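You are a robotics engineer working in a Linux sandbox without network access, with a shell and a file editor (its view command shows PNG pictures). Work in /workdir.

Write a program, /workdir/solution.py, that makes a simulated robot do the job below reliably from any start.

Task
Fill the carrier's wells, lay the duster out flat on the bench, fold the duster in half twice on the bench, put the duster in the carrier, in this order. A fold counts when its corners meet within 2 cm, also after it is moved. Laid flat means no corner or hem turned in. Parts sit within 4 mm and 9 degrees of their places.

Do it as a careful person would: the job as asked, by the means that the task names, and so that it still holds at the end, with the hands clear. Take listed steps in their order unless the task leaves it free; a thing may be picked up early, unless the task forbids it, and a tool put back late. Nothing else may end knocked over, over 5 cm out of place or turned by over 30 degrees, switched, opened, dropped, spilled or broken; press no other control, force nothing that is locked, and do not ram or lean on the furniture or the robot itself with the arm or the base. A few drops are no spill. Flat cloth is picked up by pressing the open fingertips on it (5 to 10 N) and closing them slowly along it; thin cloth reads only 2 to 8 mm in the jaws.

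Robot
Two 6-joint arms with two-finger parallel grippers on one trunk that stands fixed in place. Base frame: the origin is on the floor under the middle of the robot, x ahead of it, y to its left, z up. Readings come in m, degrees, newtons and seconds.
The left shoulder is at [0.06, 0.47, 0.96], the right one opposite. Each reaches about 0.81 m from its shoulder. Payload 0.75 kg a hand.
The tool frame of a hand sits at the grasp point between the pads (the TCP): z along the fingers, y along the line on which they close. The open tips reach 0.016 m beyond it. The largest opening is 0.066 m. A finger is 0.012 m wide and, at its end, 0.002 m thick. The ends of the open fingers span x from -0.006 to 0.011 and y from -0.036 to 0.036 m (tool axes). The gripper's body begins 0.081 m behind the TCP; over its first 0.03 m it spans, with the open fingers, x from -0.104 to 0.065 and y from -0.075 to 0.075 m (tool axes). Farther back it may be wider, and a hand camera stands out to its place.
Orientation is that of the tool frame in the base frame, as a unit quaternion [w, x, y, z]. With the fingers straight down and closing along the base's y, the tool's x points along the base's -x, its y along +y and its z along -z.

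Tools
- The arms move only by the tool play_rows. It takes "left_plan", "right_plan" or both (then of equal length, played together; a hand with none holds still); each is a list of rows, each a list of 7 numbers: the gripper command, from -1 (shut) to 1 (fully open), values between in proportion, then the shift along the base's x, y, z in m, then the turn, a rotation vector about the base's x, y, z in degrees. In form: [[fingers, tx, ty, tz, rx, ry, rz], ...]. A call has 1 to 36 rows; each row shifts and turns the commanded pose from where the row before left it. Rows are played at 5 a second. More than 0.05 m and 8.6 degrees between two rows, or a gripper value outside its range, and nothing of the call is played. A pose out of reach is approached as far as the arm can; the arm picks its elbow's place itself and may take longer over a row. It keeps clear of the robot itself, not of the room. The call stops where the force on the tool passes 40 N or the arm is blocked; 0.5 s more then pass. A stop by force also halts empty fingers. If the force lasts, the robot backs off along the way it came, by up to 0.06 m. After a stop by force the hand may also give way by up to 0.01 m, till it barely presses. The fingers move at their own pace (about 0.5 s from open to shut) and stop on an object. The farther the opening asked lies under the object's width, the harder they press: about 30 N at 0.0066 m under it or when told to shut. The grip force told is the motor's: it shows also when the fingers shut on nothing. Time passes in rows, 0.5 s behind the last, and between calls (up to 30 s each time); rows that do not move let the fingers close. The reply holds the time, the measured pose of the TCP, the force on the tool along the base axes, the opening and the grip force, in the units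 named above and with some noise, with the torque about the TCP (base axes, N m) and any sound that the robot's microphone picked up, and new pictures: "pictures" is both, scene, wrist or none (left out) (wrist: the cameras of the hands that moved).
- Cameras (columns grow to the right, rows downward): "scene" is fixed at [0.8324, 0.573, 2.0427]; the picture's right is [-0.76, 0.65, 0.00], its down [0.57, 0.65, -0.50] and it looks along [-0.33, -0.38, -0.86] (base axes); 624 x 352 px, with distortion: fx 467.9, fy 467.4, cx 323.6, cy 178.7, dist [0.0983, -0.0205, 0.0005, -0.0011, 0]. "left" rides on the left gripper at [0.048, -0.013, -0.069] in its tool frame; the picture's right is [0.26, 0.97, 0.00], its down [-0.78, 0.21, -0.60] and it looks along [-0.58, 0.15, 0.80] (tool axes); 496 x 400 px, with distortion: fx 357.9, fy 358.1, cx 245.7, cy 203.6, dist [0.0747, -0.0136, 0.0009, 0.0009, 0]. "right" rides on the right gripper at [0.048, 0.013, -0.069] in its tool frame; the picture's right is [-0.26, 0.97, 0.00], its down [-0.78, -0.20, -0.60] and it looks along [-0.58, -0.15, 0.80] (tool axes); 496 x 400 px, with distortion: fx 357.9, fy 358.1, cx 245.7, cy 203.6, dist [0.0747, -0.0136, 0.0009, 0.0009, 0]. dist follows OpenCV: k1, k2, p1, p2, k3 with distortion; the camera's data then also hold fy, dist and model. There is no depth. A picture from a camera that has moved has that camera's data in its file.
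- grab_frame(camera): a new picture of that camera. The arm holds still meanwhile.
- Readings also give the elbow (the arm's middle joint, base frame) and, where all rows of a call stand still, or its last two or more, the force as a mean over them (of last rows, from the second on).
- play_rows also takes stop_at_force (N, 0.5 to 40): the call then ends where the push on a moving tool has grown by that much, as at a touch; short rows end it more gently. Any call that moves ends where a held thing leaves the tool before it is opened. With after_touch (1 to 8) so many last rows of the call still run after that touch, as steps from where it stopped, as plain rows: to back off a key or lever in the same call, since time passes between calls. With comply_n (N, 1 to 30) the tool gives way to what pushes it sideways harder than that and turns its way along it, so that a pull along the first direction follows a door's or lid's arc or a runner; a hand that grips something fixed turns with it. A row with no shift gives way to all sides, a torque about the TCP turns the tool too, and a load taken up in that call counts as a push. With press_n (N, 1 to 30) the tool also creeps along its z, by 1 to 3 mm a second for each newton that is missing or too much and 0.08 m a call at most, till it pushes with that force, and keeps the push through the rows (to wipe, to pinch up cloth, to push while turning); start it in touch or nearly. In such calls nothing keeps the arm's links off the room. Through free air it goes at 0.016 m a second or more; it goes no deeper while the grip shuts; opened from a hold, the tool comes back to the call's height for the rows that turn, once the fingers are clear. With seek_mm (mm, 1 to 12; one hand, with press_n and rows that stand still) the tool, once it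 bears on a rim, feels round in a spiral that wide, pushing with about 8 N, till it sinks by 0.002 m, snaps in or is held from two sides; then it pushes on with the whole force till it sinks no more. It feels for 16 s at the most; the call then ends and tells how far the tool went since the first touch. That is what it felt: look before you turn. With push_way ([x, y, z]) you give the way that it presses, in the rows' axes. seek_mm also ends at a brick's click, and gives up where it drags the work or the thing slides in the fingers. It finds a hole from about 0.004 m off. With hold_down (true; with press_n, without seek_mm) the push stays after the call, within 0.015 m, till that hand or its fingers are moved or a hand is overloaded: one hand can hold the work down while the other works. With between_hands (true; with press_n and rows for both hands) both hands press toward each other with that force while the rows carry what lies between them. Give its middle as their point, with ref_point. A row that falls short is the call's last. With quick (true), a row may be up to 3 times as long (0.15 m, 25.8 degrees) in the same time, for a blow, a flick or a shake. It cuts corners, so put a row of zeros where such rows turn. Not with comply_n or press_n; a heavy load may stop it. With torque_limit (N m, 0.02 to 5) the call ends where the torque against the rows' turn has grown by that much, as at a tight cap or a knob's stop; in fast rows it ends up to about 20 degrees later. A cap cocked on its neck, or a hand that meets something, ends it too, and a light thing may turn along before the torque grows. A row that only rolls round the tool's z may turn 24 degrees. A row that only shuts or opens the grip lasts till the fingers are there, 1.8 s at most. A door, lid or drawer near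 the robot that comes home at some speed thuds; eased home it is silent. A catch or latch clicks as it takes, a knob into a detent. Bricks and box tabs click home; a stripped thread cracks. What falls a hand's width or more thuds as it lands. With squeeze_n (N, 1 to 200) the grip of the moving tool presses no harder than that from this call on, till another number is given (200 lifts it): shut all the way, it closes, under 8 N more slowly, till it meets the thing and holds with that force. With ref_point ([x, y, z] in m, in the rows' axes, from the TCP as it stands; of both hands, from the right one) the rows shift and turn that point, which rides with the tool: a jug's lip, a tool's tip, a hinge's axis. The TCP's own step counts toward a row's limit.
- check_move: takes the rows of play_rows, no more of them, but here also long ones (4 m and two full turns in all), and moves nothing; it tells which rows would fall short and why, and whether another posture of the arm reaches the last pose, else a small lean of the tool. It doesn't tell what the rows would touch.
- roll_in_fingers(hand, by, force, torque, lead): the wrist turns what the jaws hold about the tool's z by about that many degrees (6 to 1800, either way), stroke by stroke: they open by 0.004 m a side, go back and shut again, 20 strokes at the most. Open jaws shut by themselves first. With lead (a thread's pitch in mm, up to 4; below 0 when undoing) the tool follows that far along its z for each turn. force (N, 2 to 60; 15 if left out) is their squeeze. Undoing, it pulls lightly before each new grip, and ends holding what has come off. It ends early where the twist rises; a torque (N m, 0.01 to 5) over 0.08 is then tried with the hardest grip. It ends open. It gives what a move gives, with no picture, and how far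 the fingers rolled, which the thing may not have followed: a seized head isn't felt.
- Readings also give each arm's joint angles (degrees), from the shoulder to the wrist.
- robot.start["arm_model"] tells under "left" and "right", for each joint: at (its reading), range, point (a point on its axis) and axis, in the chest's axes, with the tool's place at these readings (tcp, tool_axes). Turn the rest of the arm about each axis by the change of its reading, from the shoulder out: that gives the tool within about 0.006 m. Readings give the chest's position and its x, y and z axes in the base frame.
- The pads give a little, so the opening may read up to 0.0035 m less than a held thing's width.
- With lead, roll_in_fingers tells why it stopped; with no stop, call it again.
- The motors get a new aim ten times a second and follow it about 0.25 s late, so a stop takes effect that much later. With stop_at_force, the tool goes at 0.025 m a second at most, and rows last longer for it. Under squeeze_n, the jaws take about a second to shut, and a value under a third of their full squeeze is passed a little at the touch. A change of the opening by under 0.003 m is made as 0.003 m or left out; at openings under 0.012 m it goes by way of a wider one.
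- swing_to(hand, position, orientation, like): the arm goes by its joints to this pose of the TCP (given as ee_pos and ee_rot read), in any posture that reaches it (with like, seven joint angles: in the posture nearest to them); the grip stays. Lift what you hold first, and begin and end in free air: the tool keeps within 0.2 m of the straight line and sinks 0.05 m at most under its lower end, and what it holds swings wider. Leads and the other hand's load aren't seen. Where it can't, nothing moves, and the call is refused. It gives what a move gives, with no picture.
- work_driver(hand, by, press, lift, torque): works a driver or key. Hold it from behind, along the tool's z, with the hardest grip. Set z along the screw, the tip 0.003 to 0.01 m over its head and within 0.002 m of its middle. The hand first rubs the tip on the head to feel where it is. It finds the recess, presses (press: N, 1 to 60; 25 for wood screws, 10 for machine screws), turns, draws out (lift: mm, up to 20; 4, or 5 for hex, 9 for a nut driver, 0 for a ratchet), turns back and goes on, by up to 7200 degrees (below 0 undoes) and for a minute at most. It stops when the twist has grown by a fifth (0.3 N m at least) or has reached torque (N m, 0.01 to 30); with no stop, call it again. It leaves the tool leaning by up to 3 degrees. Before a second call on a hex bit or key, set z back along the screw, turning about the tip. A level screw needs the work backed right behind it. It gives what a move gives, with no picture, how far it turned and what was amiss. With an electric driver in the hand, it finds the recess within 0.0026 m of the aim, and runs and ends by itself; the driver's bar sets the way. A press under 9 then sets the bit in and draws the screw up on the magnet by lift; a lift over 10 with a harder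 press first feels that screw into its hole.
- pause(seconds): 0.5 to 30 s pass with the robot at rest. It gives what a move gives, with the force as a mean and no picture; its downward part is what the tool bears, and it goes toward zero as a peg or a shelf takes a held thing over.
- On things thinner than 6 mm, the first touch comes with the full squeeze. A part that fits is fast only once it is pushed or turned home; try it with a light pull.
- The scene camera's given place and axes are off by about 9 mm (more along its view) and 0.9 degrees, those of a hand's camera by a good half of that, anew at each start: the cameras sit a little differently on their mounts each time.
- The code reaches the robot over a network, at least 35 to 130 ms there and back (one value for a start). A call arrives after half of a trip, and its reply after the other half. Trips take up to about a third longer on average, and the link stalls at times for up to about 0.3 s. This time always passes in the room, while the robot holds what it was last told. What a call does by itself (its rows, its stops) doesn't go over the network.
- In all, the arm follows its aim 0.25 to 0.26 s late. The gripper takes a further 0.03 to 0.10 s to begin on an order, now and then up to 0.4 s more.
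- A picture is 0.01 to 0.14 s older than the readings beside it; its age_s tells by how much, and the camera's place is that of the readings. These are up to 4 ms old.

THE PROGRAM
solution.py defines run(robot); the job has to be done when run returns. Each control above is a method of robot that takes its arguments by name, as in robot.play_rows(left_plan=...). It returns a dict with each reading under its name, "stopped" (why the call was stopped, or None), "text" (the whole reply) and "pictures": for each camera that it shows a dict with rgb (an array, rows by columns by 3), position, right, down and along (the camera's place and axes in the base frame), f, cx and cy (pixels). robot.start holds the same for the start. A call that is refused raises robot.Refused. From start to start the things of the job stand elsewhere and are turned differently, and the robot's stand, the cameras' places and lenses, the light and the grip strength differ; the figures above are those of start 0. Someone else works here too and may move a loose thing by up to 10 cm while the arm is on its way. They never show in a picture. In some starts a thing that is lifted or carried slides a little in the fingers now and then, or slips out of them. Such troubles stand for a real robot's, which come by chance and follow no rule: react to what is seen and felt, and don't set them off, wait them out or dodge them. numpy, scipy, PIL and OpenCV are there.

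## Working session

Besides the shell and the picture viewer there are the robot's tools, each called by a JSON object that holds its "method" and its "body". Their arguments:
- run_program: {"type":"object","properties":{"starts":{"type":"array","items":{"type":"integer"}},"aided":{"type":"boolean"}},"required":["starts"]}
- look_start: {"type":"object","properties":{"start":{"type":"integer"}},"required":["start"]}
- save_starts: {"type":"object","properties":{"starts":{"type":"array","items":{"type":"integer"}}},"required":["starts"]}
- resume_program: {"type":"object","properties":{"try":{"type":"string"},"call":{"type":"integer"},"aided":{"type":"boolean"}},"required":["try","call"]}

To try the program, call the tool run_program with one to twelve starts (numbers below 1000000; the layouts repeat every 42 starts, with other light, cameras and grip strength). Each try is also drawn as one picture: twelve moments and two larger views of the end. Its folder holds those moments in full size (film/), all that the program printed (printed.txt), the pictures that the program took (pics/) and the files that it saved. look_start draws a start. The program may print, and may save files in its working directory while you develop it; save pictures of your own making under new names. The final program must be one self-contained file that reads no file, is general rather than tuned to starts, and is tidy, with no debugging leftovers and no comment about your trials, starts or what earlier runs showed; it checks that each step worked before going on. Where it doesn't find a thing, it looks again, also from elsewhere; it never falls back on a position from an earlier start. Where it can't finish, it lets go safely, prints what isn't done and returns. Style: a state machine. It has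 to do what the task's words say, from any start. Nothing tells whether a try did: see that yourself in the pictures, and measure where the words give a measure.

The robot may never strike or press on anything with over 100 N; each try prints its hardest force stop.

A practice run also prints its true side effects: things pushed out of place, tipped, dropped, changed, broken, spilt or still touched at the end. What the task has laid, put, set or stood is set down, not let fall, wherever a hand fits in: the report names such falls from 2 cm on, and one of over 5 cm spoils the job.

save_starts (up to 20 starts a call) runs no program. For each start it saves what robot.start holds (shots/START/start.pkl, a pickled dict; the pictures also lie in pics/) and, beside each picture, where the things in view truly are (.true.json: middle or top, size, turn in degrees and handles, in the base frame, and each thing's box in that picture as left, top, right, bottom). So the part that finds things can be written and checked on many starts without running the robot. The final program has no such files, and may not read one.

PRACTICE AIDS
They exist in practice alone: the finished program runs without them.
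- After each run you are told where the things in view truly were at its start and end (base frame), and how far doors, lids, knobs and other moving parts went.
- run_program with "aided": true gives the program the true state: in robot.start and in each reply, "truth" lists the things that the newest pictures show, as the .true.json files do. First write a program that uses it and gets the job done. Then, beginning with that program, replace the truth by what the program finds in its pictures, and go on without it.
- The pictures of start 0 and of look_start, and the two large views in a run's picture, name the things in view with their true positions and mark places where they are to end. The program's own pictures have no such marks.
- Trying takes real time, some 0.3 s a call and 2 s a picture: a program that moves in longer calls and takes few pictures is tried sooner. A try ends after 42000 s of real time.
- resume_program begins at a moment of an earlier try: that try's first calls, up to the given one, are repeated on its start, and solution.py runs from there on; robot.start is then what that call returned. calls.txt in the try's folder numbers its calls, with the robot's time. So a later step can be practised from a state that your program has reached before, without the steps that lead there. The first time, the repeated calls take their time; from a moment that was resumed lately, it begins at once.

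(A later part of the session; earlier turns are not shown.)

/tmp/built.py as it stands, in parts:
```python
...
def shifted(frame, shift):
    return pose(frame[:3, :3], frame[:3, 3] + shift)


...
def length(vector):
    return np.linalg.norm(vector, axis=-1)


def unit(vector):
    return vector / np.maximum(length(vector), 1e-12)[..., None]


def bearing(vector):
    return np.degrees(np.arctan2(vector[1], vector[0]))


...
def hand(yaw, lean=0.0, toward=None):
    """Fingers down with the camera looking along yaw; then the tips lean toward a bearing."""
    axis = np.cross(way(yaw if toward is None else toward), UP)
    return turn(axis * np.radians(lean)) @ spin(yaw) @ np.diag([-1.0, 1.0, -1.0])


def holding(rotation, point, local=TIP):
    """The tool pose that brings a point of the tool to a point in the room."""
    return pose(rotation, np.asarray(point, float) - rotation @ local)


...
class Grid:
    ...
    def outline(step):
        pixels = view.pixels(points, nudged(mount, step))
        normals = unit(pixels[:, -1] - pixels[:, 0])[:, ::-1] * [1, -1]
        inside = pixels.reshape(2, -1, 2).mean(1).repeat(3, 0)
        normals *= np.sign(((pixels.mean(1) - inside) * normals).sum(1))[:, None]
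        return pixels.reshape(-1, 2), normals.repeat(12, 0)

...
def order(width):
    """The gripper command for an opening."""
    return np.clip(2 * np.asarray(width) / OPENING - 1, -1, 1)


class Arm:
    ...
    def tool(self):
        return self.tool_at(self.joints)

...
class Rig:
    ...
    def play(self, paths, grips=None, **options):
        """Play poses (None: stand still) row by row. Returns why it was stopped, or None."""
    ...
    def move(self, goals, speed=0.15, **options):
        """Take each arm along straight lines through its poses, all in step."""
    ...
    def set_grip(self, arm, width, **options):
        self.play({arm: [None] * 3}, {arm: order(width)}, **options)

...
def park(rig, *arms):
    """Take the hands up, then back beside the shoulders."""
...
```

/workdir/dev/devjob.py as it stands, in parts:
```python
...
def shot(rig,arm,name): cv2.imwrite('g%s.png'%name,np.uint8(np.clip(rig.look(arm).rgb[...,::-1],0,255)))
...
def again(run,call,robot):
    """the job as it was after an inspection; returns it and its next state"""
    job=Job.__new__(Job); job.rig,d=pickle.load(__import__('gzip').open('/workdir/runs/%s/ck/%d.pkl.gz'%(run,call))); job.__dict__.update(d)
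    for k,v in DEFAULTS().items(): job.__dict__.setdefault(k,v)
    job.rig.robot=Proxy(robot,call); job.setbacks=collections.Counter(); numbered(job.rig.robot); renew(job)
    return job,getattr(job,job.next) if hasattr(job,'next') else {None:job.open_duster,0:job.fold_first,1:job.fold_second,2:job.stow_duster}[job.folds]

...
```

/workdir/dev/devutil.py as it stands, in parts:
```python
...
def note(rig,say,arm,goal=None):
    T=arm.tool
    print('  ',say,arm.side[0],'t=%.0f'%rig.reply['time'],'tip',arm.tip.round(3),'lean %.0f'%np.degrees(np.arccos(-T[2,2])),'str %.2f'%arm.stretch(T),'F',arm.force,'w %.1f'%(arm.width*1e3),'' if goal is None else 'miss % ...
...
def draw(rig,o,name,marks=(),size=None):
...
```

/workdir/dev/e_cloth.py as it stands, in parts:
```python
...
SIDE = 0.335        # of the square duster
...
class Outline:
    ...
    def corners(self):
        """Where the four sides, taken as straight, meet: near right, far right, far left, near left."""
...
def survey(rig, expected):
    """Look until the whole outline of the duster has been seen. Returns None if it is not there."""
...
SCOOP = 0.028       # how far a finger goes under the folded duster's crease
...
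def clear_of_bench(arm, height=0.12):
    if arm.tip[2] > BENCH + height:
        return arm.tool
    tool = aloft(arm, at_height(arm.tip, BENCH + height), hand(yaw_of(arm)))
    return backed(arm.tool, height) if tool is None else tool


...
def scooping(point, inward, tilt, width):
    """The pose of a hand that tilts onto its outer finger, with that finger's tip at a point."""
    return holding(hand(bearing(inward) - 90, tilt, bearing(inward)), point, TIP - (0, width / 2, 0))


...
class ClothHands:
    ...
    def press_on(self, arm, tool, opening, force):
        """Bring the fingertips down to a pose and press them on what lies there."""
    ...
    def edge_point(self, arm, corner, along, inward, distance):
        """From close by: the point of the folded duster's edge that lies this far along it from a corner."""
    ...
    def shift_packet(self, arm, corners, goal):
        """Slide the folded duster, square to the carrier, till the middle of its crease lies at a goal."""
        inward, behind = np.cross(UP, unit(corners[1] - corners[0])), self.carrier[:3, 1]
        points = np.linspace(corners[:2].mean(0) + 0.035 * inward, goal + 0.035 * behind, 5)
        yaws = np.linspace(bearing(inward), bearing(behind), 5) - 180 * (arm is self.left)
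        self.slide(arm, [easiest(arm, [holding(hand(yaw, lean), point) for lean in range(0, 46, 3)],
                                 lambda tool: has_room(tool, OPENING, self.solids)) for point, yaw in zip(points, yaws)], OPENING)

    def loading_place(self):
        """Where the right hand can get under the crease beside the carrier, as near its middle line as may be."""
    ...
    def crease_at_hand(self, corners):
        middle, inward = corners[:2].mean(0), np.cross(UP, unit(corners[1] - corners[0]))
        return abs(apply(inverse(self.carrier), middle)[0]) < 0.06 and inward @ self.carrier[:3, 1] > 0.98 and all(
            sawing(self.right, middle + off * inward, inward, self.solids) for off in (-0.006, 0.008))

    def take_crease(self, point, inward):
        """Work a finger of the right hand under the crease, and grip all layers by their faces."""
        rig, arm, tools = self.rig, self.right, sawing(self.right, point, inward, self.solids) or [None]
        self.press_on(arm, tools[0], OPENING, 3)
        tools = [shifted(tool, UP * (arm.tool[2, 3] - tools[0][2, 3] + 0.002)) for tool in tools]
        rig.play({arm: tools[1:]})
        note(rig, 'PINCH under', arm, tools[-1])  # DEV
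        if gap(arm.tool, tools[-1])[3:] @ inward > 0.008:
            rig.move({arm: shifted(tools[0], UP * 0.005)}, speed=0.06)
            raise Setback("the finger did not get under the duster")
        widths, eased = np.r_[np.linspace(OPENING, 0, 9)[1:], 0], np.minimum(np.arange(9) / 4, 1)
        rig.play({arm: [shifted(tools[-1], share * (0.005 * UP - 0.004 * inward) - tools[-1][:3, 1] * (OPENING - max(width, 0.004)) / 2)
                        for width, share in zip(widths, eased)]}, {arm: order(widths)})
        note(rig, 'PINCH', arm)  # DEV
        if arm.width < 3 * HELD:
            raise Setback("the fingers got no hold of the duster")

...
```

```bash
cd /workdir/dev; cat a_core.py
```

```text
import collections
import itertools

import cv2
import numpy as np
from scipy import ndimage
from scipy.optimize import least_squares
from scipy.spatial.transform import Rotation

BENCH = 0.740       # height of the bench's top
UP = np.array([0.0, 0.0, 1.0])
OPENING = 0.066     # of the fully open fingers
TIP = np.array([0.003, 0.0, 0.016])     # middle of the fingertips, in the tool frame


class Setback(Exception):
    """A step did not work out."""


# ---------------------------------------------------------------- geometry

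def turn(vector):
    """Rotation matrix of a rotation vector (radians)."""
    return cv2.Rodrigues(np.asarray(vector, float))[0]


def turn_of(matrix):
    """Rotation vector (radians) of a rotation matrix."""
    return Rotation.from_matrix(matrix).as_rotvec()


def spin(degrees):
    return turn(UP * np.radians(degrees))


def pose(rotation=None, position=(0, 0, 0)):
    frame = np.eye(4)
    if rotation is not None:
        frame[:3, :3] = rotation
    frame[:3, 3] = position
    return frame


def shifted(frame, shift):
    return pose(frame[:3, :3], frame[:3, 3] + shift)


def nudged(frame, step):
    """The frame turned about its own origin by step[:3] and shifted by step[3:]."""
    return pose(turn(step[:3]) @ frame[:3, :3], frame[:3, 3] + step[3:])


def gap(frame, goal):
    """The step with which nudged() takes frame to goal."""
    return np.r_[turn_of(goal[:3, :3] @ frame[:3, :3].T), goal[:3, 3] - frame[:3, 3]]


def apply(frame, points):
    return np.asarray(points, float) @ frame[:3, :3].T + frame[:3, 3]


def inverse(frame):
    return pose(frame[:3, :3].T, -frame[:3, :3].T @ frame[:3, 3])


def length(vector):
    return np.linalg.norm(vector, axis=-1)


def unit(vector):
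    return vector / np.maximum(length(vector), 1e-12)[..., None]


def bearing(vector):
    return np.degrees(np.arctan2(vector[1], vector[0]))


def way(degrees):
    return spin(degrees)[:, 0]


def wrap(degrees, period=360):
    return (degrees + period / 2) % period - period / 2


def at_height(point, height):
    return np.array([point[0], point[1], height])


def hand(yaw, lean=0.0, toward=None):
    """Fingers down with the camera looking along yaw; then the tips lean toward a bearing."""
    axis = np.cross(way(yaw if toward is None else toward), UP)
    return turn(axis * np.radians(lean)) @ spin(yaw) @ np.diag([-1.0, 1.0, -1.0])


def holding(rotation, point, local=TIP):
    """The tool pose that brings a point of the tool to a point in the room."""
    return pose(rotation, np.asarray(point, float) - rotation @ local)


def between(first, last, count):
    step = gap(first, last)
    return [nudged(first, step * (i + 1) / count) for i in range(count)]


def soften(errors, scale):
    """Errors whose squares make a robust cost."""
    return np.sign(errors) * np.sqrt(np.log1p((errors / scale) ** 2)) * scale


# ---------------------------------------------------------------- pictures

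class View:
    """A picture with its lens and the place it was taken from."""

    def __init__(self, picture):
        self.rgb = np.asarray(picture["rgb"], np.float32)
        u, _, vt = np.linalg.svd(np.array([picture[k] for k in ("right", "down", "along")], float).T)
        self.told = self.pose = pose(u @ vt, picture["position"])
        self.focal = np.array([picture["f"], picture.get("fy", picture["f"])], float)
        self.centre = np.array([picture["cx"], picture["cy"]], float)
        self.dist = np.array(picture.get("dist", np.zeros(5)), float)
        self.size = np.array(self.rgb.shape[1::-1])
        self.clear = np.ones(self.rgb.shape[:2], bool)      # not hidden by the fingers
        self.joints = self.tool = None

    @property
    def eye(self):
        return self.pose[:3, 3]

    def pixels(self, points, camera=None):
        local = apply(inverse(self.pose if camera is None else camera), points)
        x, y = np.moveaxis(local[..., :2] / np.maximum(local[..., 2:], 1e-3), -1, 0)
        k1, k2, p1, p2, k3 = self.dist
        r2 = np.minimum(x * x + y * y, 2.0)
        k = 1 + r2 * (k1 + r2 * (k2 + r2 * k3))
        bent = [x * k + 2 * p1 * x * y + p2 * (r2 + 2 * x * x), y * k + p1 * (r2 + 2 * y * y) + 2 * p2 * x * y]
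        return np.clip(np.stack(bent, -1) * self.focal + self.centre, -1e4, 1e4)

    def rays(self, pixels):
        """Directions of pixels in the camera's frame."""
        lens = np.array([[self.focal[0], 0, self.centre[0]], [0, self.focal[1], self.centre[1]], [0, 0, 1]])
        flat = cv2.undistortPoints(np.asarray(pixels, float).reshape(-1, 1, 2), lens, self.dist).reshape(-1, 2)
        return np.c_[flat, np.ones(len(flat))]

    def on_level(self, pixels, height):
        rays = self.rays(pixels) @ self.pose[:3, :3].T
        return self.eye + rays * ((height - self.eye[2]) / np.minimum(rays[:, 2], -1e-3))[:, None]

    def sees(self, pixels):
        inside = ((pixels >= 2) & (pixels <= self.size - 3)).all(-1)
        index = np.clip(np.rint(pixels), 0, self.size - 1).astype(int)
        return inside & self.clear[index[..., 1], index[..., 0]]


def sample(image, pixels):
    return ndimage.map_coordinates(image, [pixels[..., 1], pixels[..., 0]], order=1, mode="nearest")


def blur(image, sigma):
    return cv2.GaussianBlur(image, (0, 0), sigma)


def peaks(scores):
    """Place (fractional index) and height of each row's highest score."""
    rows, best = np.arange(len(scores)), scores[:, 1:-1].argmax(1) + 1
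    a, b, c = scores[rows, best - 1], scores[rows, best], scores[rows, best + 1]
    return best + np.clip(0.5 * (a - c) / np.minimum(a - 2 * b + c, -1e-6), -1, 1), b


class Grid:
    """A level raster over the bench; rows run along x, columns along y."""

    def __init__(self, low, high, step):
        self.low, self.step = np.array(low[:2], float), step
        self.shape = tuple(np.ceil((np.array(high[:2]) - self.low) / step).astype(int))

    def points(self, height):
        cells = np.moveaxis(np.indices(self.shape), 0, -1)
        return np.concatenate([self.place(cells), np.full(self.shape + (1,), height)], -1)

    def place(self, cells):
        return self.low + np.asarray(cells) * self.step

    def cells(self, points):
        return (np.asarray(points)[..., :2] - self.low) / self.step

    def unwarp(self, view, image, height):
        """The image as seen from straight above, and where the view covers it."""
        pixels = view.pixels(self.points(height)).astype(np.float32)
        flat = cv2.remap(image, pixels[..., 0], pixels[..., 1], cv2.INTER_LINEAR, borderMode=cv2.BORDER_REPLICATE)
        return flat, view.sees(pixels)


# ---------------------------------------------------------------- the fingers in a hand's picture

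def finger_corners(width):
    """Near and far corner of each fingertip, in the tool frame."""
    return np.array([[x, side * width / 2, 0.016] for side in (1, -1) for x in (0.0089, -0.0016)])


def finger_edges(width):
    """For each finger its near side, its end and its far side, as (from, to) in the tool frame."""
    corners, edges = finger_corners(width).reshape(2, 2, 3), []
    for side, (near, far) in zip((1, -1), corners):
        edges += [(near, near + 0.024 * np.array([0.222, 0.37 * side, -1])), (near, far),
                  (far, far + 0.03 * np.array([-0.313, 0.075 * side, -1]))]
    return np.array(edges)


def hide_fingers(view, width):
    hidden = np.zeros(view.clear.shape, np.uint8)
    camera = inverse(view.tool) @ view.pose
    for near, _, far in finger_edges(width).reshape(2, 3, 2, 3):
        tips, sides = view.pixels(np.array([near, far]), camera).transpose(1, 0, 2)
        ends = tips + 900 * unit(sides - tips)
        outline = np.array([ends[0], tips[0], tips[1], ends[1]]).astype(np.int32)
        cv2.fillPoly(hidden, [outline], 1)
    view.clear = cv2.dilate(hidden, np.ones((7, 7), np.uint8)) == 0


def find_fingertips(view, mount, width):
    """Rays to the four corners of the fingertips, or None where the background hides them."""
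    light = blur(view.rgb.mean(2), 0.8)
    edges = finger_edges(width)
    points = edges[:, :1] + np.linspace(0.12, 0.88, 12)[None, :, None] * (edges[:, 1:] - edges[:, :1])

    def outline(step):
        pixels = view.pixels(points, nudged(mount, step))
        normals = unit(pixels[:, -1] - pixels[:, 0])[:, ::-1] * [1, -1]
        inside = pixels.reshape(2, -1, 2).mean(1).repeat(3, 0)
        normals *= np.sign(((pixels.mean(1) - inside) * normals).sum(1))[:, None]
        return pixels.reshape(-1, 2), normals.repeat(12, 0)

    step = np.zeros(6)
    for span in (45, 25, 12, 6, 4):
        pixels, normals = outline(step)
        offsets = np.arange(-span - 1, span + 1.01, 0.5)
        values = sample(light, pixels[:, None] + offsets[None, :, None] * normals[:, None])
        index, rise = peaks(values[:, 4:] - values[:, :-4])
        found, good = pixels + (index * 0.5 - span)[:, None] * normals, rise > 12

        def misfit(trial):
            guess, across = outline(trial)
            errors = ((guess - found) * across).sum(1) * good
            return np.r_[soften(errors, span / 5) / 0.5, trial[:3] / 0.015, trial[3:] / 0.006]
        step = least_squares(misfit, step, method="lm").x
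    lines = []
    for edge, usable in zip(found.reshape(6, 12, 2), good.reshape(6, 12)):
        if usable.sum() < 8:
            return None
        rays = view.rays(edge[usable])
        dx, dy, x, y = cv2.fitLine(np.float32(rays[:, :2] * 400), cv2.DIST_HUBER, 0.3, 1e-3, 1e-3).ravel()
        lines.append(np.array([-dy, dx, (dy * x - dx * y) / 400]))
        if np.median(abs(rays @ lines[-1])) > 0.001:
            return None
    rays = np.array([np.cross(lines[i], lines[i + 1]) for i in (0, 1, 3, 4)])
    rays /= rays[:, 2:]
    fitted = apply(inverse(nudged(mount, step)), finger_corners(width))
    return rays if abs(fitted / fitted[:, 2:] - rays).max() < 0.007 else None


# ---------------------------------------------------------------- the carrier

DECK = 0.025        # height of the wells' deck over the bench
FLOOR = 0.004       # of the wells' and the compartment's floor
WELLS = {           # in the carrier's frame: middle, half sizes of the painted ring, weights of its colour
    "screen spray": ((0.073, -0.079), (0.0211, 0), (0.2, 0.2, 0.2)),
    "contact cleaner": ((0.073, -0.1414), (0.0238, 0), (1, -0.5, -0.5)),
    "dusting brush": ((0.004, -0.079), (0.0172, 0), (1, 0, -1)),
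    "heat paste": ((0.004, -0.1414), (0.0273, 0), (-1, 0, 1)),
    "solder dispenser": ((-0.065, -0.079), (0.0148, 0), (-0.6, 1, -0.4)),
    "fuse pack": ((-0.065, -0.1414), (0.0136, 0.0234), (0.5, 0, -0.5)),
}
WELLS_MIDDLE = np.array([0.004, -0.110, DECK])
COMPARTMENT = np.array([0.0, 0.065, FLOOR])


def carrier_at(x, y, yaw):
    return pose(turn(UP * yaw), (x, y, BENCH))


def well_ring(name):
    """Points along a well's ring and their outward normals, in the carrier's frame."""
    middle, (a, b), _ = WELLS[name]
    if b:
        long, short = np.linspace(-0.8, 0.8, 12), np.linspace(-0.7, 0.7, 8)
        points = np.r_[np.c_[np.full(12, a), long * b], np.c_[short * a, np.full(8, b)]]
        normals = np.r_[np.tile([1.0, 0], (12, 1)), np.tile([0, 1.0], (8, 1))]
        points, normals = np.r_[points, -points], np.r_[normals, -normals]
    else:
        angles = np.arange(40) * np.pi / 20
        normals = np.c_[np.cos(angles), np.sin(angles)]
        points = a * normals
    return np.c_[points + middle, np.full(40, DECK)], np.c_[normals, np.zeros(40)]


def ring_colour(view, name):
    return view.rgb @ np.float32(WELLS[name][2])


def search_carrier(view, low, high, yaws):
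    """The carrier's frame, as it seems in this view, where the pattern of the rings fits best."""
    grid = Grid(low, high, 0.002)
    ridges = {}
    for name in WELLS:
        flat, seen = grid.unwarp(view, ring_colour(view, name), BENCH + DECK)
        ridge = blur(flat, 0.8) - blur(flat, 2.0)
        ridges[name] = np.clip(ridge, -2.5, 2.5) * seen
    best, found = -np.inf, None
    for scale in (0.9, 0.95, 1.0, 1.05, 1.1):
        def response(name, yaw):
            kernel = np.zeros((37, 37), np.float32)
            ring = (well_ring(name)[0] - [*WELLS[name][0], DECK]) @ spin(yaw).T * scale / grid.step
            np.add.at(kernel, tuple(np.rint(ring[:, :2] + 18).astype(int).T), 1 / len(ring))
            return cv2.filter2D(ridges[name], -1, kernel, borderType=cv2.BORDER_CONSTANT)
        discs = {name: cv2.dilate(response(name, 0), np.ones((3, 3))) for name in WELLS if not WELLS[name][1][1]}
        for yaw in yaws:
            total = 0
            for name, (middle, _, _) in WELLS.items():
                scores = discs[name] if name in discs else cv2.dilate(response(name, yaw), np.ones((3, 3)))
                offset = spin(yaw)[:2, :2] @ (middle - WELLS_MIDDLE[:2]) * scale / grid.step
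                total = total + cv2.warpAffine(scores, np.float32([[1, 0, -offset[1]], [0, 1, -offset[0]]]),
                                               scores.shape[::-1])
            total = blur(total, 1.0)
            if total.max() > best:
                best, found = total.max(), (scale, yaw, np.unravel_index(total.argmax(), total.shape))
    scale, yaw, cell = found
    middle = view.eye + (at_height(grid.place(cell), BENCH + DECK) - view.eye) / scale
    return holding(spin(yaw), middle, WELLS_MIDDLE), best


def fit_rings(view, carrier, spans=(0.008, 0.004, 0.002, 0.0015), trust=(0.1, 0.05)):
    """The camera's pose in the carrier's frame, its weight matrix and how many ring points agree."""
    prior = camera = inverse(carrier) @ view.pose
    colours = {name: blur(ring_colour(view, name), 0.8) for name in WELLS}
    fine, side = 0.00025, 12
    for span in spans:
        marks, normals, rays = [], [], []
        offsets = np.arange(-span - side * fine, span + (side + 0.5) * fine, fine)
        for name in WELLS:
            points, outward = well_ring(name)
            pixels = view.pixels(points[:, None] + offsets[None, :, None] * outward[:, None], camera)
            values = ndimage.uniform_filter1d(sample(colours[name], pixels), 5, axis=1)
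            middle, inner, outer = values[:, side:-side], values[:, :-2 * side], values[:, 2 * side:]
            index, _ = peaks(ndimage.gaussian_filter1d(middle - (inner + outer) / 2, 2, axis=1))
            height = (middle - np.maximum(inner, outer))[np.arange(40), np.rint(index).astype(int)]
            good = view.sees(pixels).all(1) & (height > max(4, 0.35 * np.percentile(height, 80)))
            if good.any():
                marks.append(points[good])
                normals.append(outward[good])
                rays.append(view.rays(view.pixels(points + (index * fine - span)[:, None] * outward, camera)[good]))
        if sum(map(len, marks)) < 30:
            return None, None, 0
        marks, normals, rays = np.vstack(marks), np.vstack(normals), np.vstack(rays)

        def errors(step):
            trial = nudged(camera, step)
            sight = rays @ trial[:3, :3].T
< truncated lines 360-372 >
...------------------------------------------ the arms

def order(width):
    """The gripper command for an opening."""
    return np.clip(2 * np.asarray(width) / OPENING - 1, -1, 1)


class Arm:
    """One arm: its kinematics, the errors of its readings and the slack in its joints."""

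    JOINTS = [0, 1, 3, 4, 5, 6]
    # Unknowns: joint offsets, base shift, camera mount (turn, shift), joint gains.
    USUAL = np.r_[np.radians([0, -1.25, 0.55, 0, 0, 0]), 0, 0, -0.006, [0] * 6, 0.002, -0.006, -0.011, 0.003, -0.011, -0.004]
    SPREAD = np.r_[np.radians([0.8, 0.5, 0.6, 3, 3, 3]), 0.01, 0.005, 0.003, [0.008] * 3, [0.005] * 3, [0.004] * 6]
    TYPICAL = np.radians([0, 10, 95, 0, 70, 0])

    def __init__(self, side, start):
        self.side = side
        model = start["arm_model"][side]
        chest = pose(np.array(start["chest axes"], float).T, start["chest position"])
        self.zero = np.radians(model["at"])[self.JOINTS]
        self.limits = np.radians(model["range"])[self.JOINTS]
        self.axes = unit(np.array(model["axis"])[self.JOINTS] @ chest[:3, :3].T)
        self.pivots = apply(chest, np.array(model["point"])[self.JOINTS])
        u, _, vt = np.linalg.svd(np.array(model["tool_axes"]).T)
        self.rest = chest @ pose(u @ vt, model["tcp"])
        self.shoulder = self.pivots[1]
        self.span = length(self.pivots[2] - self.pivots[1]) + length(self.pivots[4] - self.pivots[2])
        self.wrist = apply(inverse(self.rest), self.pivots[4])
        self.errors = self.USUAL
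        self.slack = np.zeros(6)
        self.grip = 1.0
        self.balance = np.ones(3, np.float32)       # of its camera's colours
        self.read(start)
        self.mount = inverse(self.chain(self.joints)[0]) @ View(start["pictures"][side]).told

    def read(self, reply):
        w, x, y, z = reply[self.side + "_ee_rot"]
        told = pose(Rotation.from_quat([x, y, z, w]).as_matrix(), reply[self.side + "_ee_pos"])
        self.joints = self.solve(told, np.radians(reply[self.side + "_joint angles"])[self.JOINTS])
        self.width = reply[self.side + "_gripper_width"]
        self.force = np.array(reply.get(self.side + "_mean force", reply[self.side + "_ft_force"]))

    def chain(self, joints):
        """The tool's pose at these joint angles, and its Jacobian."""
        frame, axes, pivots = np.eye(4), np.empty((6, 3)), np.empty((6, 3))
        for i in range(6):
            axes[i], pivots[i] = frame[:3, :3] @ self.axes[i], apply(frame, self.pivots[i])
            rotation = turn(self.axes[i] * (joints[i] - self.zero[i]))
            frame = frame @ pose(rotation, self.pivots[i] - rotation @ self.pivots[i])
        tool = frame @ self.rest
        return tool, np.c_[axes, np.cross(axes, tool[:3, 3] - pivots)].T

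    def solve(self, tool, joints):
        for _ in range(25):
            frame, jacobian = self.chain(joints)
            miss = gap(frame, tool)
            if abs(miss).max() < 1e-5:
                break
            step = np.linalg.solve(jacobian.T @ jacobian + 1e-5 * np.eye(6), jacobian.T @ miss)
            joints = joints + step * min(1.0, 0.4 / abs(step).max())
        return joints

    def true_joints(self, joints, errors):
        return joints + errors[:6] + errors[15:] * (joints - self.TYPICAL)

    def tool_at(self, joints, errors=None):
        """Where the tool truly is when the joints read so."""
        errors = self.errors if errors is None else errors
        return shifted(self.chain(self.true_joints(joints, errors))[0], errors[6:9])

    def joints_for(self, tool, near):
        offsets, gains = self.errors[:6], self.errors[15:]
        joints = self.solve(shifted(tool, -self.errors[6:9]), self.true_joints(near, self.errors))
        return (joints - offsets + gains * self.TYPICAL) / (1 + gains)

    @property
    def tool(self):
        return self.tool_at(self.joints)

    @property
    def tip(self):
        return apply(self.tool, TIP)

    def camera_at(self, view, errors=None):
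        errors = self.errors if errors is None else errors
        mount = inverse(self.chain(view.joints)[0]) @ view.told
        return self.tool_at(view.joints, errors) @ nudged(mount, errors[9:15])

    def toward(self, point):
        return bearing(np.asarray(point)[:2] - self.shoulder[:2])

    @property
    def twist(self):
        """How far the forearm may roll; less on the arm that works among the upright parts."""
        return np.radians(90 if self.side == "right" else 115)

    def stretch(self, tool):
        """How much of its length the arm needs for this pose."""
        return length(apply(tool, self.wrist) - self.errors[6:9] - self.shoulder) / self.span

    def allows(self, joints):
        """Within the joints' ranges, and with the wrist well away from lying straight."""
        margin = np.radians(5)
        return bool((joints > self.limits[:, 0] + margin).all() and (joints < self.limits[:, 1] - margin).all()
                    and abs(joints[3]) < self.twist and joints[4] > np.radians(12))

    def posture(self, tool):
        """The joint readings for a pose, or None if it is out of reach."""
        if not 0.33 < self.stretch(tool) < 0.975:
            return None
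        heading = self.toward(apply(tool, self.wrist)) * self.axes[0][2]
        roll = wrap(self.toward(tool[:3, 3]) - bearing(tool[:3, 1]) + 90) * self.axes[0][2]
        joints = self.joints_for(tool, self.TYPICAL + np.radians([heading, 0, 0, 0, 0, roll]))
        return joints if abs(gap(self.tool_at(joints), tool)).max() < 1e-3 and self.allows(joints) else None

    def reaches(self, tool):
        return self.posture(tool) is not None

    def route(self, first, goal):
        """Joint readings along the way to a goal: a straight line if the joints can follow it, else by the joints."""
        last = self.posture(goal)
        line, joints = between(self.tool_at(first), goal, 12), [first]
        for tool in line:
            joints.append(self.joints_for(tool, joints[-1]))
        smooth = abs(np.diff(joints, axis=0)).max() < 0.5
        if last is None and not smooth:
            raise Setback("a place is out of reach")
        straight = smooth and all(map(self.allows, joints[2:])) and max(map(self.stretch, line)) < 0.985
        if last is None or straight and abs(joints[-1] - last).max() < 0.01:
            return np.array(joints)
        return np.linspace(first, last, 13)

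    def aiming(self, rotation, point, distance, spot=(0.0, -0.1)):
        """The tool pose that shows a point, at this distance, between the fingers."""
        mount = nudged(self.mount, self.errors[9:15])
        return holding(rotation, point, apply(mount, distance * unit(np.array([*spot, 1.0]))))

    def friction(self):
        """By how much each joint trails its command; the shoulder's share grows with the reach."""
        reach = length(self.tip[:2] - self.shoulder[:2])
        return np.radians([0.18, 0.25 + 1.15 * reach, 0.4, 0.2, 0.25, 0.2])

    def rows(self, tools, grips, quick=False):
        """Rows that take the tool through these true poses, allowing for the joints' friction."""
        joints, slack, friction = self.joints, self.slack, self.friction()
        command, rows = self.chain(joints + slack)[0], []
        for tool, grip in zip(tools, grips):
            if tool is not None:
                goal = self.joints_for(tool, joints)
                urge = np.clip((goal - joints) / np.radians(0.08), -1, 1)
                slack = slack + abs(urge) ** 2 * (np.sign(urge) * friction - slack)
                joints = goal
            step = gap(command, self.chain(joints + slack)[0])
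            step /= max(1.0, max(length(step[:3]) / np.radians(8.5), length(step[3:]) / 0.049) / (3 if quick else 1))
            command = nudged(command, step)
            rows.append([float(v) for v in (grip, *step[3:], *np.degrees(step[:3]))])
        return rows, (self.joints, joints + slack, slack)

    def catch_up(self, before, aim, slack):
        """After a move: a joint that was dragged along trails by its friction, the others by what is left."""
        friction = self.friction()
        dragged = (self.joints - before) * np.sign(slack) > np.radians(0.15)
        self.slack = np.clip(np.where(dragged, slack, aim - self.joints), -friction, friction)


class Rig:
    """Both arms and the cameras, in true coordinates."""

    def __init__(self, robot):
        self.robot = robot
        self.left, self.right = Arm("left", robot.start), Arm("right", robot.start)
        self.arms = [self.left, self.right]
        self.reply = robot.start

    def other(self, arm):
        return self.left if arm is self.right else self.right

    def take(self, reply):
        self.reply = reply
        if "left the tool" in (reply["stopped"] or ""):
            self.reply = dict(reply, stopped="slipped")
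            reply = self.robot.pause(seconds=1.5)       # the empty fingers shut meanwhile
        for arm in self.arms:
            arm.read(reply)

    def play(self, paths, grips=None, **options):
        """Play poses (None: stand still) row by row. Returns why it was stopped, or None."""
        count = max(map(len, paths.values()))
        for first in range(0, count, 36):
            plans, aims = {}, {}
            for arm, path in paths.items():
                tools = (list(path) + [None] * count)[:count][first:first + 36]
                orders = np.broadcast_to((grips or {}).get(arm, arm.grip), count)[first:first + 36]
                plans[arm.side + "_plan"], aims[arm] = arm.rows(tools, orders, "quick" in options)
                arm.grip = float(orders[-1])
            self.take(self.robot.play_rows(**plans, **options))
            for arm, aim in aims.items():
                arm.catch_up(*aim)
                if "measured one" in (self.reply["stopped"] or "") or self.reply["stopped"] == "slipped":
                    arm.slack = np.zeros(6)
            if self.reply["stopped"] or "out of reach" in self.reply["text"]:
                return self.reply["stopped"] or "out of reach"
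        return None

    def move(self, goals, speed=0.15, **options):
        """Take each arm along straight lines through its poses, all in step."""
        goals = {arm: way_ if isinstance(way_, list) else [way_] for arm, way_ in goals.items()}
        paths, joints = {arm: [] for arm in goals}, {arm: arm.joints for arm in goals}
        for leg in zip(*goals.values()):
            routes = {arm: arm.route(joints[arm], goal) for arm, goal in zip(goals, leg)}
            count = 1
            for arm, route in routes.items():
                tools = [arm.tool_at(j) for j in route]
                steps = np.array([gap(a, b) for a, b in zip(tools, tools[1:])])
                need = np.maximum(length(steps[:, 3:]) / min(speed / 5, 0.042), length(steps[:, :3]) / np.radians(7))
                count = max(count, int(np.ceil(need.max() * len(need))))
            for arm, route in routes.items():
                shares = np.arange(1, count + 1) / count * (len(route) - 1)
                along = np.array([np.interp(shares, np.arange(len(route)), column) for column in route.T]).T
                paths[arm] += [arm.tool_at(j) for j in along]
                joints[arm] = route[-1]
        return self.play(paths, **options)

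    def settle(self, goals, within=0.001, tries=5):
        """Correct what friction and sag have left."""
        for _ in range(tries):
            misses = [gap(arm.tool, goal) for arm, goal in goals.items()]
            if all(length(m[3:]) < within and length(m[:3]) < within * 8 for m in misses):
                return
            if self.play({arm: [goal, None] for arm, goal in goals.items()}):
                return

    def set_grip(self, arm, width, **options):
        self.play({arm: [None] * 3}, {arm: order(width)}, **options)

    def look(self, arm):
        reply = self.robot.play_rows(**{arm.side + "_plan": [[arm.grip, 0, 0, 0, 0, 0, 0]]}, pictures="wrist")
        self.take(reply)
        view = View(reply["pictures"][arm.side])
        view.rgb, view.joints, view.tool = view.rgb * arm.balance, arm.joints, arm.tool
        view.pose = arm.camera_at(view)
        hide_fingers(view, arm.width)
        return view

    def look_scene(self):
        return View(self.robot.grab_frame(camera="scene")["pictures"]["scene"])


class Calibration:
    """Finds the errors of the arms' readings, and the carrier, from views of its rings."""

    def __init__(self, rig):
        self.rig = rig
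        self.sightings, self.fingertips = [], {}
        self.place = None       # x, y and yaw of the carrier

    @property
    def carrier(self):
        return carrier_at(*self.place)

    def add_fingertips(self, arm, view):
        rays = find_fingertips(view, arm.mount, arm.width)
        if rays is not None:
            self.fingertips[arm] = (rays, arm.width)
            self.solve()
        return rays is not None

    def add_rings(self, arm, view, low, high, yaws):
        seeming, _ = search_carrier(view, low, high, yaws)
        camera, weight, agreeing = fit_rings(view, seeming)
        if agreeing < 100 or length(turn_of((view.pose @ inverse(camera))[:3, :3])[:2]) > np.radians(12):
            return False
        if self.place is None:
            seeming = view.pose @ inverse(camera)
            self.place = np.array([*seeming[:2, 3], np.radians(bearing(seeming[:3, 0]))])
        self.sightings.append((arm, view, camera, weight))
        deck = view.pixels(WELLS_MIDDLE + [(x, y, 0) for x in np.linspace(-0.1, 0.1, 20) for y in np.linspace(-0.06, 0.06, 12)], camera)
        grey = np.float32([np.median(sample(blur(view.rgb[..., k], 1.5), deck[view.sees(deck)])) for k in range(3)])
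        arm.balance = arm.balance * (grey.mean() / grey) ** 0.5
        self.solve()
        return True

    def solve(self):
        arms, count = self.rig.arms, len(Arm.SPREAD)
        before = np.zeros(3) if self.place is None else self.place

        def misfit(unknowns):
            errors = dict(zip(arms, unknowns[3:].reshape(2, count)))
            into = inverse(carrier_at(*unknowns[:3]))
            terms = [unknowns[:3] - before] + [(errors[arm] - Arm.USUAL) / Arm.SPREAD for arm in arms]
            for arm, view, camera, weight in self.sightings:
                terms.append(soften(weight @ gap(camera, into @ arm.camera_at(view, errors[arm])), 4))
            for arm, (rays, width) in self.fingertips.items():
                corners = apply(inverse(nudged(arm.mount, errors[arm][9:15])), finger_corners(width))
                terms.append(((corners / corners[:, 2:] - rays)[:, :2] / 0.002).ravel())
            return np.concatenate(terms)
        fit = least_squares(misfit, np.r_[before, arms[0].errors, arms[1].errors], method="lm", xtol=1e-4, ftol=1e-4)
        for arm, errors in zip(arms, fit.x[3:].reshape(2, count)):
            arm.errors = errors
        if self.place is not None:
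            self.place = fit.x[:3]
```

```bash
cd /workdir/dev; cat sol_whole.py; cat devjob.py; ls -t sol_*.py | head -5; ls ../runs/219_start155/ck; ls ../ck | tail -5
```

```text
import sys; sys.path.insert(0,'/workdir/dev')
from devjob import *
@guarded
def run(robot):
    job=Job(Proxy(robot)); numbered(job.rig.robot); job.patience=1150
    job.run(job.resume)
from devutil import *
from g_job import *
hook_outline(Outline)
START=os.getcwd().split('start')[-1]
def resumed(name,robot):
    job=Job.__new__(Job); got=load(name,robot)
    if isinstance(got[1],dict): job.rig=got[0]; job.__dict__.update(got[1])
    else:
        job.rig,job.calibration=got[:2]; job.parts=make_parts(); job.waiting=[]
        for p in job.parts: p.frame=well_frame(job.carrier,p.name); p.fallen=False; p.handled=True
    for k,v in DEFAULTS().items(): job.__dict__.setdefault(k,v)
    job.setbacks=collections.Counter(); numbered(job.rig.robot); renew(job); return job
def DEFAULTS(): return dict(stalls=0,buried=[],peelings=0,layings=0,holds={},folds=None,outline=None,expected=None,marks=[],held=None,goals=None,calibrated=True,parts_seen=False,stowed=False,stuck=False)
def keep(job,name): save(name+'_'+START,job.rig,{k:v for k,v in job.__dict__.items() if k not in('rig','setbacks')})
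Arm.balance=np.ones(3,np.float32)
def shot(rig,arm,name): cv2.imwrite('g%s.png'%name,np.uint8(np.clip(rig.look(arm).rgb[...,::-1],0,255)))
def tilt(T,axis,deg): return holding(turn(axis*np.radians(deg))@T[:3,:3],apply(T,TIP))
def variant():
    k=int(open('/workdir/ck/variant').read()); open('/workdir/ck/variant','w').write(str(k+1)); return k
def tcorners(rig):
    return np.array(truth_of(rig.robot.grab_frame(camera='scene'))['duster']['own_corners'])

def checkpoint(job,step):
    job.next=step.__name__
    rig=job.rig; rob=rig.robot; rep=rig.reply; rig.robot=None; rig.reply={k:v for k,v in rep.items() if k!='pictures'}
    d={k:v for k,v in job.__dict__.items() if k not in('rig','setbacks')}; job.calibration.sightings=[]
    os.makedirs('ck',exist_ok=True); pickle.dump((rig,d),__import__('gzip').open('ck/%d.pkl.gz'%rob.n,'wb',1)); rig.robot=rob; rig.reply=rep
    print('STATE folds',job.folds,job.next,'t=%.0f'%rep['time'])
builtins.checkpoint=checkpoint
def again(run,call,robot):
    """the job as it was after an inspection; returns it and its next state"""
    job=Job.__new__(Job); job.rig,d=pickle.load(__import__('gzip').open('/workdir/runs/%s/ck/%d.pkl.gz'%(run,call))); job.__dict__.update(d)
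    for k,v in DEFAULTS().items(): job.__dict__.setdefault(k,v)
    job.rig.robot=Proxy(robot,call); job.setbacks=collections.Counter(); numbered(job.rig.robot); renew(job)
    return job,getattr(job,job.next) if hasattr(job,'next') else {None:job.open_duster,0:job.fold_first,1:job.fold_second,2:job.stow_duster}[job.folds]

def watch_pinches(job):
    """a picture after every closing"""
    real=job.rig.robot._r
    class W:
        def __getattr__(s,n): return getattr(real,n)
        def play_rows(s,**k):
            side='left' if 'left_plan' in k else 'right'; closing='press_n' in k and k[side+'_plan'][-1][0]<-0.99
            r=real.play_rows(**k,**({'pictures':'wrist'} if closing else {}))
            if closing: cv2.imwrite('g%03dshut_%.0f.png'%(job.rig.robot.n,r[side+'_gripper_width']*1e4),np.uint8(r['pictures'][side]['rgb'][70:370,100:400,::-1]))
            return r
    job.rig.robot._r=W()

def trace_legs(job,split=True):
    import e_cloth
    real=e_cloth.carry
    def carry(rig,goals,speed=0.2):
        n=len(next(iter(goals.values())))
        for g in ([{a:t[i:i+1] for a,t in goals.items()} for i in range(n)] if split else [goals]):
            real(rig,g,speed); c=tcorners(rig)
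            print('LEG',*[((a.tip-UP*BENCH)*1e3).round().astype(int) for a in goals],'|',*((c-UP*BENCH)*1e3).round().astype(int))
    e_cloth.carry=carry

def guarded(f):
    def run(robot):
        quiet()
        try: f(robot)
        except Exception:
            import traceback; print('CRASH',' | '.join(l.strip() for l in traceback.format_exc().split('\n')[-9:] if '^^' not in l and l.strip())[-420:],file=sys.__stdout__)
    return run

def closeups(job,folds):
    o=job.outline; rig=job.rig
    if not 0.024<o.area<0.036 or o.depth(o.corners()).min()<-0.02: return
    q=o.corners(); arm=rig.left if o.middle[1]>-0.08 else rig.right; p=q[3]+0.03*unit(q[1]-q[3]); stack(rig,'seen')
    T=[t for t in (arm.aiming(hand(yaw,lean),p,0.19,(0.0,-0.25)) for yaw in (-40,-20,0) for lean in (-10,0,10)) if arm.reaches(t) and t[0,3]>0.24]
    if T: rig.move({arm:T[0]},speed=0.25); snap(rig,arm,'c')
builtins.closeups=closeups

def renew(job):
    if not hasattr(job,'hands'): job.hands=ClothHands(job.rig); job.opener=Opener(job.hands)
    job.hands.carrier,job.hands.solids=job.carrier,job.solids(None); job.opener.__dict__.setdefault('swings',0); job.patience=job.rig.reply['time']+500
sol_whole.py
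sol_cycle.py
sol_f2.py
sol_cloth.py
sol_parts.py
313.pkl.gz
323.pkl.gz
377.pkl.gz
425.pkl.gz
453.pkl.gz
467.pkl.gz
488.pkl.gz
509.pkl.gz
528.pkl.gz
547.pkl.gz
561.pkl.gz
582.pkl.gz
597.pkl.gz
630.pkl.gz
640.pkl.gz
stacks.pkl
strip_1.pkl
taken_13.pkl
two_1.pkl
variant
```

```bash
cd /workdir/dev; cat sol_cycle.py sol_f2.py; cat devutil.py | head -90; ls ../runs/219_start155/views | sed -n '1,200p' | tr '\n' ' ' | tail -c 900
```

```text
import sys; sys.path.insert(0,'/workdir/dev')
from devjob import *
import e_cloth, random
Job.stow_duster=Job.unfold_duster
real=ClothHands.fold_strip; real1=Job.fold_first
rnd=random.Random(int(START)); K=[int(START)]; ONE=ONE_PLY
def fold_strip(self,corners):
    K[0]+=1; o,h=(0.053,0.057)[K[0]%2],(0.068,0.077)[K[0]//2%2]
    e_cloth.TWO_PLY=Pinch(o,1.0,2.6,0.02); e_cloth.END_HOLD=h
    print('VARIANT',o,h); hems(self.rig,'strip')
    r=real(self,corners); hems(self.rig,'packet'); return r
ClothHands.fold_strip=fold_strip
def fold_first(self):
    o,s=rnd.choice((0.031,0.036)),rnd.choice((0.003,-0.001)); print('ONEPLY',o,s)
    e_cloth.ONE_PLY=Pinch(o,0.7,3.2); e_cloth.SINK=s
    try: return real1(self)
    finally: e_cloth.ONE_PLY=ONE
Job.fold_first=fold_first
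@guarded
def run(robot):
    job=Job(Proxy(robot)); numbered(job.rig.robot); job.patience=720
    job.get_ready(); job.waiting=[]
    job.run(job.resume)
import sys; sys.path.insert(0,'/workdir/dev')
from devjob import *
@guarded
def run(robot):
    job,st=again('203_start52',343,robot); job.patience=job.rig.reply['time']+220
    job.open_duster=job.stow_duster=lambda: None
    job.run(job.fold_second)
import sys, pickle, time, os, copy
from a_core import *
np.set_printoptions(precision=4,suppress=True,linewidth=200)
def quiet():
    sys.stdout=open('log.txt','w',buffering=1)
def truth_of(reply):
    return {t['name']:t for t in reply.get('truth',[])}
def pack(view):
    v=copy.copy(view); v.rgb=view.rgb.astype(np.uint8); return v
def unpack(v):
    v.rgb=v.rgb.astype(np.float32); return v
class Proxy:
    """counts calls; logs them"""
    def __init__(self,robot,n=0):
        self._r=robot; self.n=n; self.start=robot.start; self.Refused=robot.Refused; self.last=None; self.verbose=False
    def __getattr__(self,name):
        if name.startswith('_'): raise AttributeError(name)
        f=getattr(self._r,name)
        def g(**k):
            self.n+=1
            r=f(**k); self.last=r
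            if self.verbose or r.get('stopped'): print('   STOP',str(r.get('stopped'))[11:90])
            if 'out of reach' in r.get('text',''): print('   #%d'%self.n,[l for l in r['text'].split('\n') if 'out of reach' in l])
            return r
        return g
def save(name,rig,*more):
    rob=rig.robot; rig.robot=None; rep=rig.reply; rig.reply={k:v for k,v in rep.items() if k!='pictures'}
    os.makedirs('/workdir/ck',exist_ok=True)
    pickle.dump((rob.n,os.path.basename(os.getcwd()),rig,more),open('/workdir/ck/%s.pkl'%name,'wb'))
    rig.robot=rob; rig.reply=rep
    print('CHECKPOINT',name,'try',os.path.basename(os.getcwd()),'call',rob.n,file=sys.__stdout__); print('CHECKPOINT',name,rob.n)
def load(name,robot):
    n,_,rig,more=pickle.load(open('/workdir/ck/%s.pkl'%name,'rb'))
    rig.robot=Proxy(robot,n)
    return (rig,)+more
def duster(rig,say=''):
    r=rig.robot.grab_frame(camera='scene'); d=truth_of(r).get('duster')
    if d: print(say,'#%d'%rig.robot.n,'open',d['lies_open'],'top',d['top_z'],'own',d['own_corners'],{k:v for k,v in d.items() if k not in('name','centre','corners','top_z','own_corners','lies_open','box')})
    return d

_look=Rig.look
def look(self,arm):
    v=_look(self,arm); os.makedirs('views',exist_ok=True); w=copy.copy(v); w.rgb=cv2.imencode('.png',np.uint8(np.clip(v.rgb,0,255)))[1]; w.clear=np.packbits(v.clear)
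    w.width=arm.width; w.truth=truth_of(self.reply)
    pickle.dump(w,open('views/%03d_%s.pkl'%(self.robot.n,arm.side[0]),'wb')); return v
Rig.look=look
def getview(f):
    v=pickle.load(open(f,'rb')); v.rgb=cv2.imdecode(v.rgb,1).astype(np.float32); v.clear=np.unpackbits(v.clear).reshape(v.rgb.shape[:2])>0; return v
import builtins
_print=builtins.print
def numbered(proxy):
    builtins.print=lambda *a,**k:_print('%3d'%proxy.n,*a,**k)

def note(rig,say,arm,goal=None):
    T=arm.tool
    print('  ',say,arm.side[0],'t=%.0f'%rig.reply['time'],'tip',arm.tip.round(3),'lean %.0f'%np.degrees(np.arccos(-T[2,2])),'str %.2f'%arm.stretch(T),'F',arm.force,'w %.1f'%(arm.width*1e3),'' if goal is None else 'miss %s'%(gap(T,goal)[3:]*1e3).round(),(rig.reply['stopped'] or '')[:60])
def true_duster(rig):
    d=truth_of(rig.reply).get('duster')
    return (np.array(d['own_corners']),d) if d else (None,None)
def draw(rig,o,name,marks=(),size=None):
    big=o.grid.shape[0]>300; size=size or (480 if big else 300)
    im=np.ascontiguousarray(o.rgb[...,::-1]); lo=np.zeros(2)
    if big and o.area>0:
        m=o.grid.cells(o.middle).astype(int); h=int(0.24/o.grid.step); lo=np.maximum(m-h,0); im=im[lo[0]:lo[0]+2*h,lo[1]:lo[1]+2*h]
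    k=size/im.shape[0]; im=cv2.resize(im,None,fx=k,fy=k,interpolation=cv2.INTER_CUBIC)
    im=np.ascontiguousarray(im[::-1,::-1]); H=np.array(im.shape[:2])
    P=lambda p:tuple(int(v) for v in (H-(o.grid.cells(p)-lo+0.5)*k)[::-1])
    for t in o.tips(): cv2.line(im,P(t.point),P(t.point+t.inward*0.012),(255,0,0),1); cv2.putText(im,'%d/%.0f'%(t.angle,min(o.roughness(t),99)),P(t.point-t.inward*0.012),0,0.4,(255,0,0),1)
    c,d=true_duster(rig)
    if c is not None:
        for i,q in enumerate(c): cv2.circle(im,P(q),3,(0,0,255),1); cv2.putText(im,str(i),P(q-0.004),0,0.4,(0,0,255),1)
        if big: print('   TRUE open',d['lies_open'],'top',d['top_z'],'pairs(01 12 23 30 02 13)',np.round([length(c[i]-c[j])*1e3 for i,j in ((0,1),(1,2),(2,3),(3,0),(0,2),(1,3))]),'z',((c[:,2]-BENCH)*1e3).round())
    for q in marks: cv2.drawMarker(im,P(q),(0,160,0),0,8)

    cv2.imwrite('%s_%04d_%s.png'%('top' if big else 'near',rig.robot.n,name),im)
    if big:
        os.makedirs('outl',exist_ok=True); pickle.dump((o.grid.low,o.grid.step,np.float16(o.colour),np.float16(o.creases),np.packbits(o.known),c,d),__import__('gzip').open('outl/%04d_%s.pkl.gz'%(rig.robot.n,name),'wb',1))
builtins.note=note; builtins.draw=draw
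def hook_outline(Outline):
    _add=Outline.add
    def add(self,view):
        f,seen=self.grid.unwarp(view,view.rgb,self.height)
        if not hasattr(self,'rgb'): self.rgb=np.zeros(self.grid.shape+(3,),np.uint8)
        m=seen&~self.known; self.rgb[m]=np.clip(f[m],0,255)
        return _add(self,view)
    Outline.add=add

def stack(rig,say):
    d=truth_of(rig.robot.grab_frame(camera='scene')).get('duster')
    if d:
225_r.pkl 227_r.pkl 229_r.pkl 231_r.pkl 233_r.pkl 236_r.pkl 241_r.pkl 245_r.pkl 255_r.pkl 257_r.pkl 260_r.pkl 266_r.pkl 270_r.pkl 282_r.pkl 284_r.pkl 287_r.pkl 292_r.pkl 296_r.pkl 305_r.pkl 309_r.pkl 313_l.pkl 321_l.pkl 323_l.pkl 326_r.pkl 334_l.pkl 347_l.pkl 371_l.pkl 373_l.pkl 375_l.pkl 377_l.pkl 380_r.pkl 388_l.pkl 405_r.pkl 406_l.pkl 408_r.pkl 409_l.pkl 411_r.pkl 419_l.pkl 421_l.pkl 423_l.pkl 425_l.pkl 427_l.pkl 429_l.pkl 431_r.pkl 439_l.pkl 441_r.pkl 449_l.pkl 451_l.pkl 453_l.pkl 461_l.pkl 463_l.pkl 465_l.pkl 467_l.pkl 470_r.pkl 482_l.pkl 484_l.pkl 486_l.pkl 488_l.pkl 491_r.pkl 503_l.pkl 505_l.pkl 507_l.pkl 509_l.pkl 512_r.pkl 524_l.pkl 526_l.pkl 528_l.pkl 531_r.pkl 543_l.pkl 545_l.pkl 547_l.pkl 555_l.pkl 557_l.pkl 559_l.pkl 561_l.pkl 564_r.pkl 576_l.pkl 578_l.pkl 580_l.pkl 582_l.pkl 595_l.pkl 597_l.pkl 600_r.pkl 608_l.pkl 628_l.pkl 630_l.pkl 638_l.pkl 640_l.pkl 643_r.pkl 651_l.pkl 
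```

```bash
cd /workdir/dev; cat > sol_scoop.py <<'EOF'
import sys; sys.path.insert(0,'/workdir/dev')
from devjob import *
import e_cloth
def take(self, point, inward, name, sink=0.002, first=36, more=8, hold=None, sway=0.012, n=5):
    rig, arm = self.rig, self.right
    sways = sway * np.r_[0, np.tile([1, 0, -1, 0], n)]
    points = point + np.outer(np.linspace(-0.02, SCOOP, len(sways)), inward) + np.outer(sways, np.cross(inward, UP))
    tools = [scooping(at, inward, tilt, OPENING) for at, tilt in zip(points, np.linspace(first, first + more, len(points)))]
    if hold:
        t=holding(hand(bearing(inward)-90,25,bearing(-inward)), point+hold*inward)
        self.press_on(self.left,t,0,3)
    self.press_on(arm, tools[0], OPENING, 3)
    print('height',arm.tool[2, 3] - tools[0][2, 3])
    tools = [shifted(tool, UP * (arm.tool[2, 3] - tools[0][2, 3] + sink)) for tool in tools]
    shot(rig,arm,name+'_0')
    rig.play({arm: tools[1:]})
    shot(rig,arm,name+'_1')
    note(rig, 'PINCH under', arm, tools[-1])
    if hold: rig.move({self.left:clear_of_bench(self.left,0.2)})
    widths, eased = np.r_[np.linspace(OPENING, 0, 9)[1:], 0], np.minimum(np.arange(9) / 4, 1)
    rig.play({arm: [shifted(tools[-1], share * (0.005 * UP - 0.004 * inward) - tools[-1][:3, 1] * (OPENING - max(width, 0.004)) / 2) for width, share in zip(widths, eased)]}, {arm: order(widths)})
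    print('RESULT',name,arm.width,point.round(3),file=sys.__stdout__)
    shot(rig,arm,name+'_2')
    rig.set_grip(arm,0.015); rig.move({arm:[shifted(arm.tool,-0.045*inward+0.004*UP),shifted(arm.tool,-0.045*inward+0.08*UP)]},speed=0.08)
@guarded
def run(robot):
    job,st=again('219_start155',467,robot); h=job.hands; rig=job.rig
    for name,k in (('a',{}),('b',dict(sink=-0.004)),('c',dict(hold=0.12)),('d',dict(first=46)),('e',dict(sway=0.02,n=8)),('f',dict(sway=0.0,n=1))):
        park(rig,rig.left); c=job.outline.corners()
        if not h.crease_at_hand(c) or length(c[:2].mean(0)-h.loading_place())>0.04:
            park(rig,rig.right); h.shift_packet(rig.left,c,h.loading_place()); job.outline=survey(rig,job.outline.middle); park(rig,rig.left); c=job.outline.corners()
        along=unit(c[1]-c[0]); inward=np.cross(UP,along)
        p=h.edge_point(rig.right,c[0],along,inward,SIDE/4)
        take(h,p,inward,name,**k)
        job.outline=survey(rig,job.outline.middle); draw(rig,job.outline,name)
EOF
cp sol_scoop.py ../solution.py
```

```text
(no output)
```

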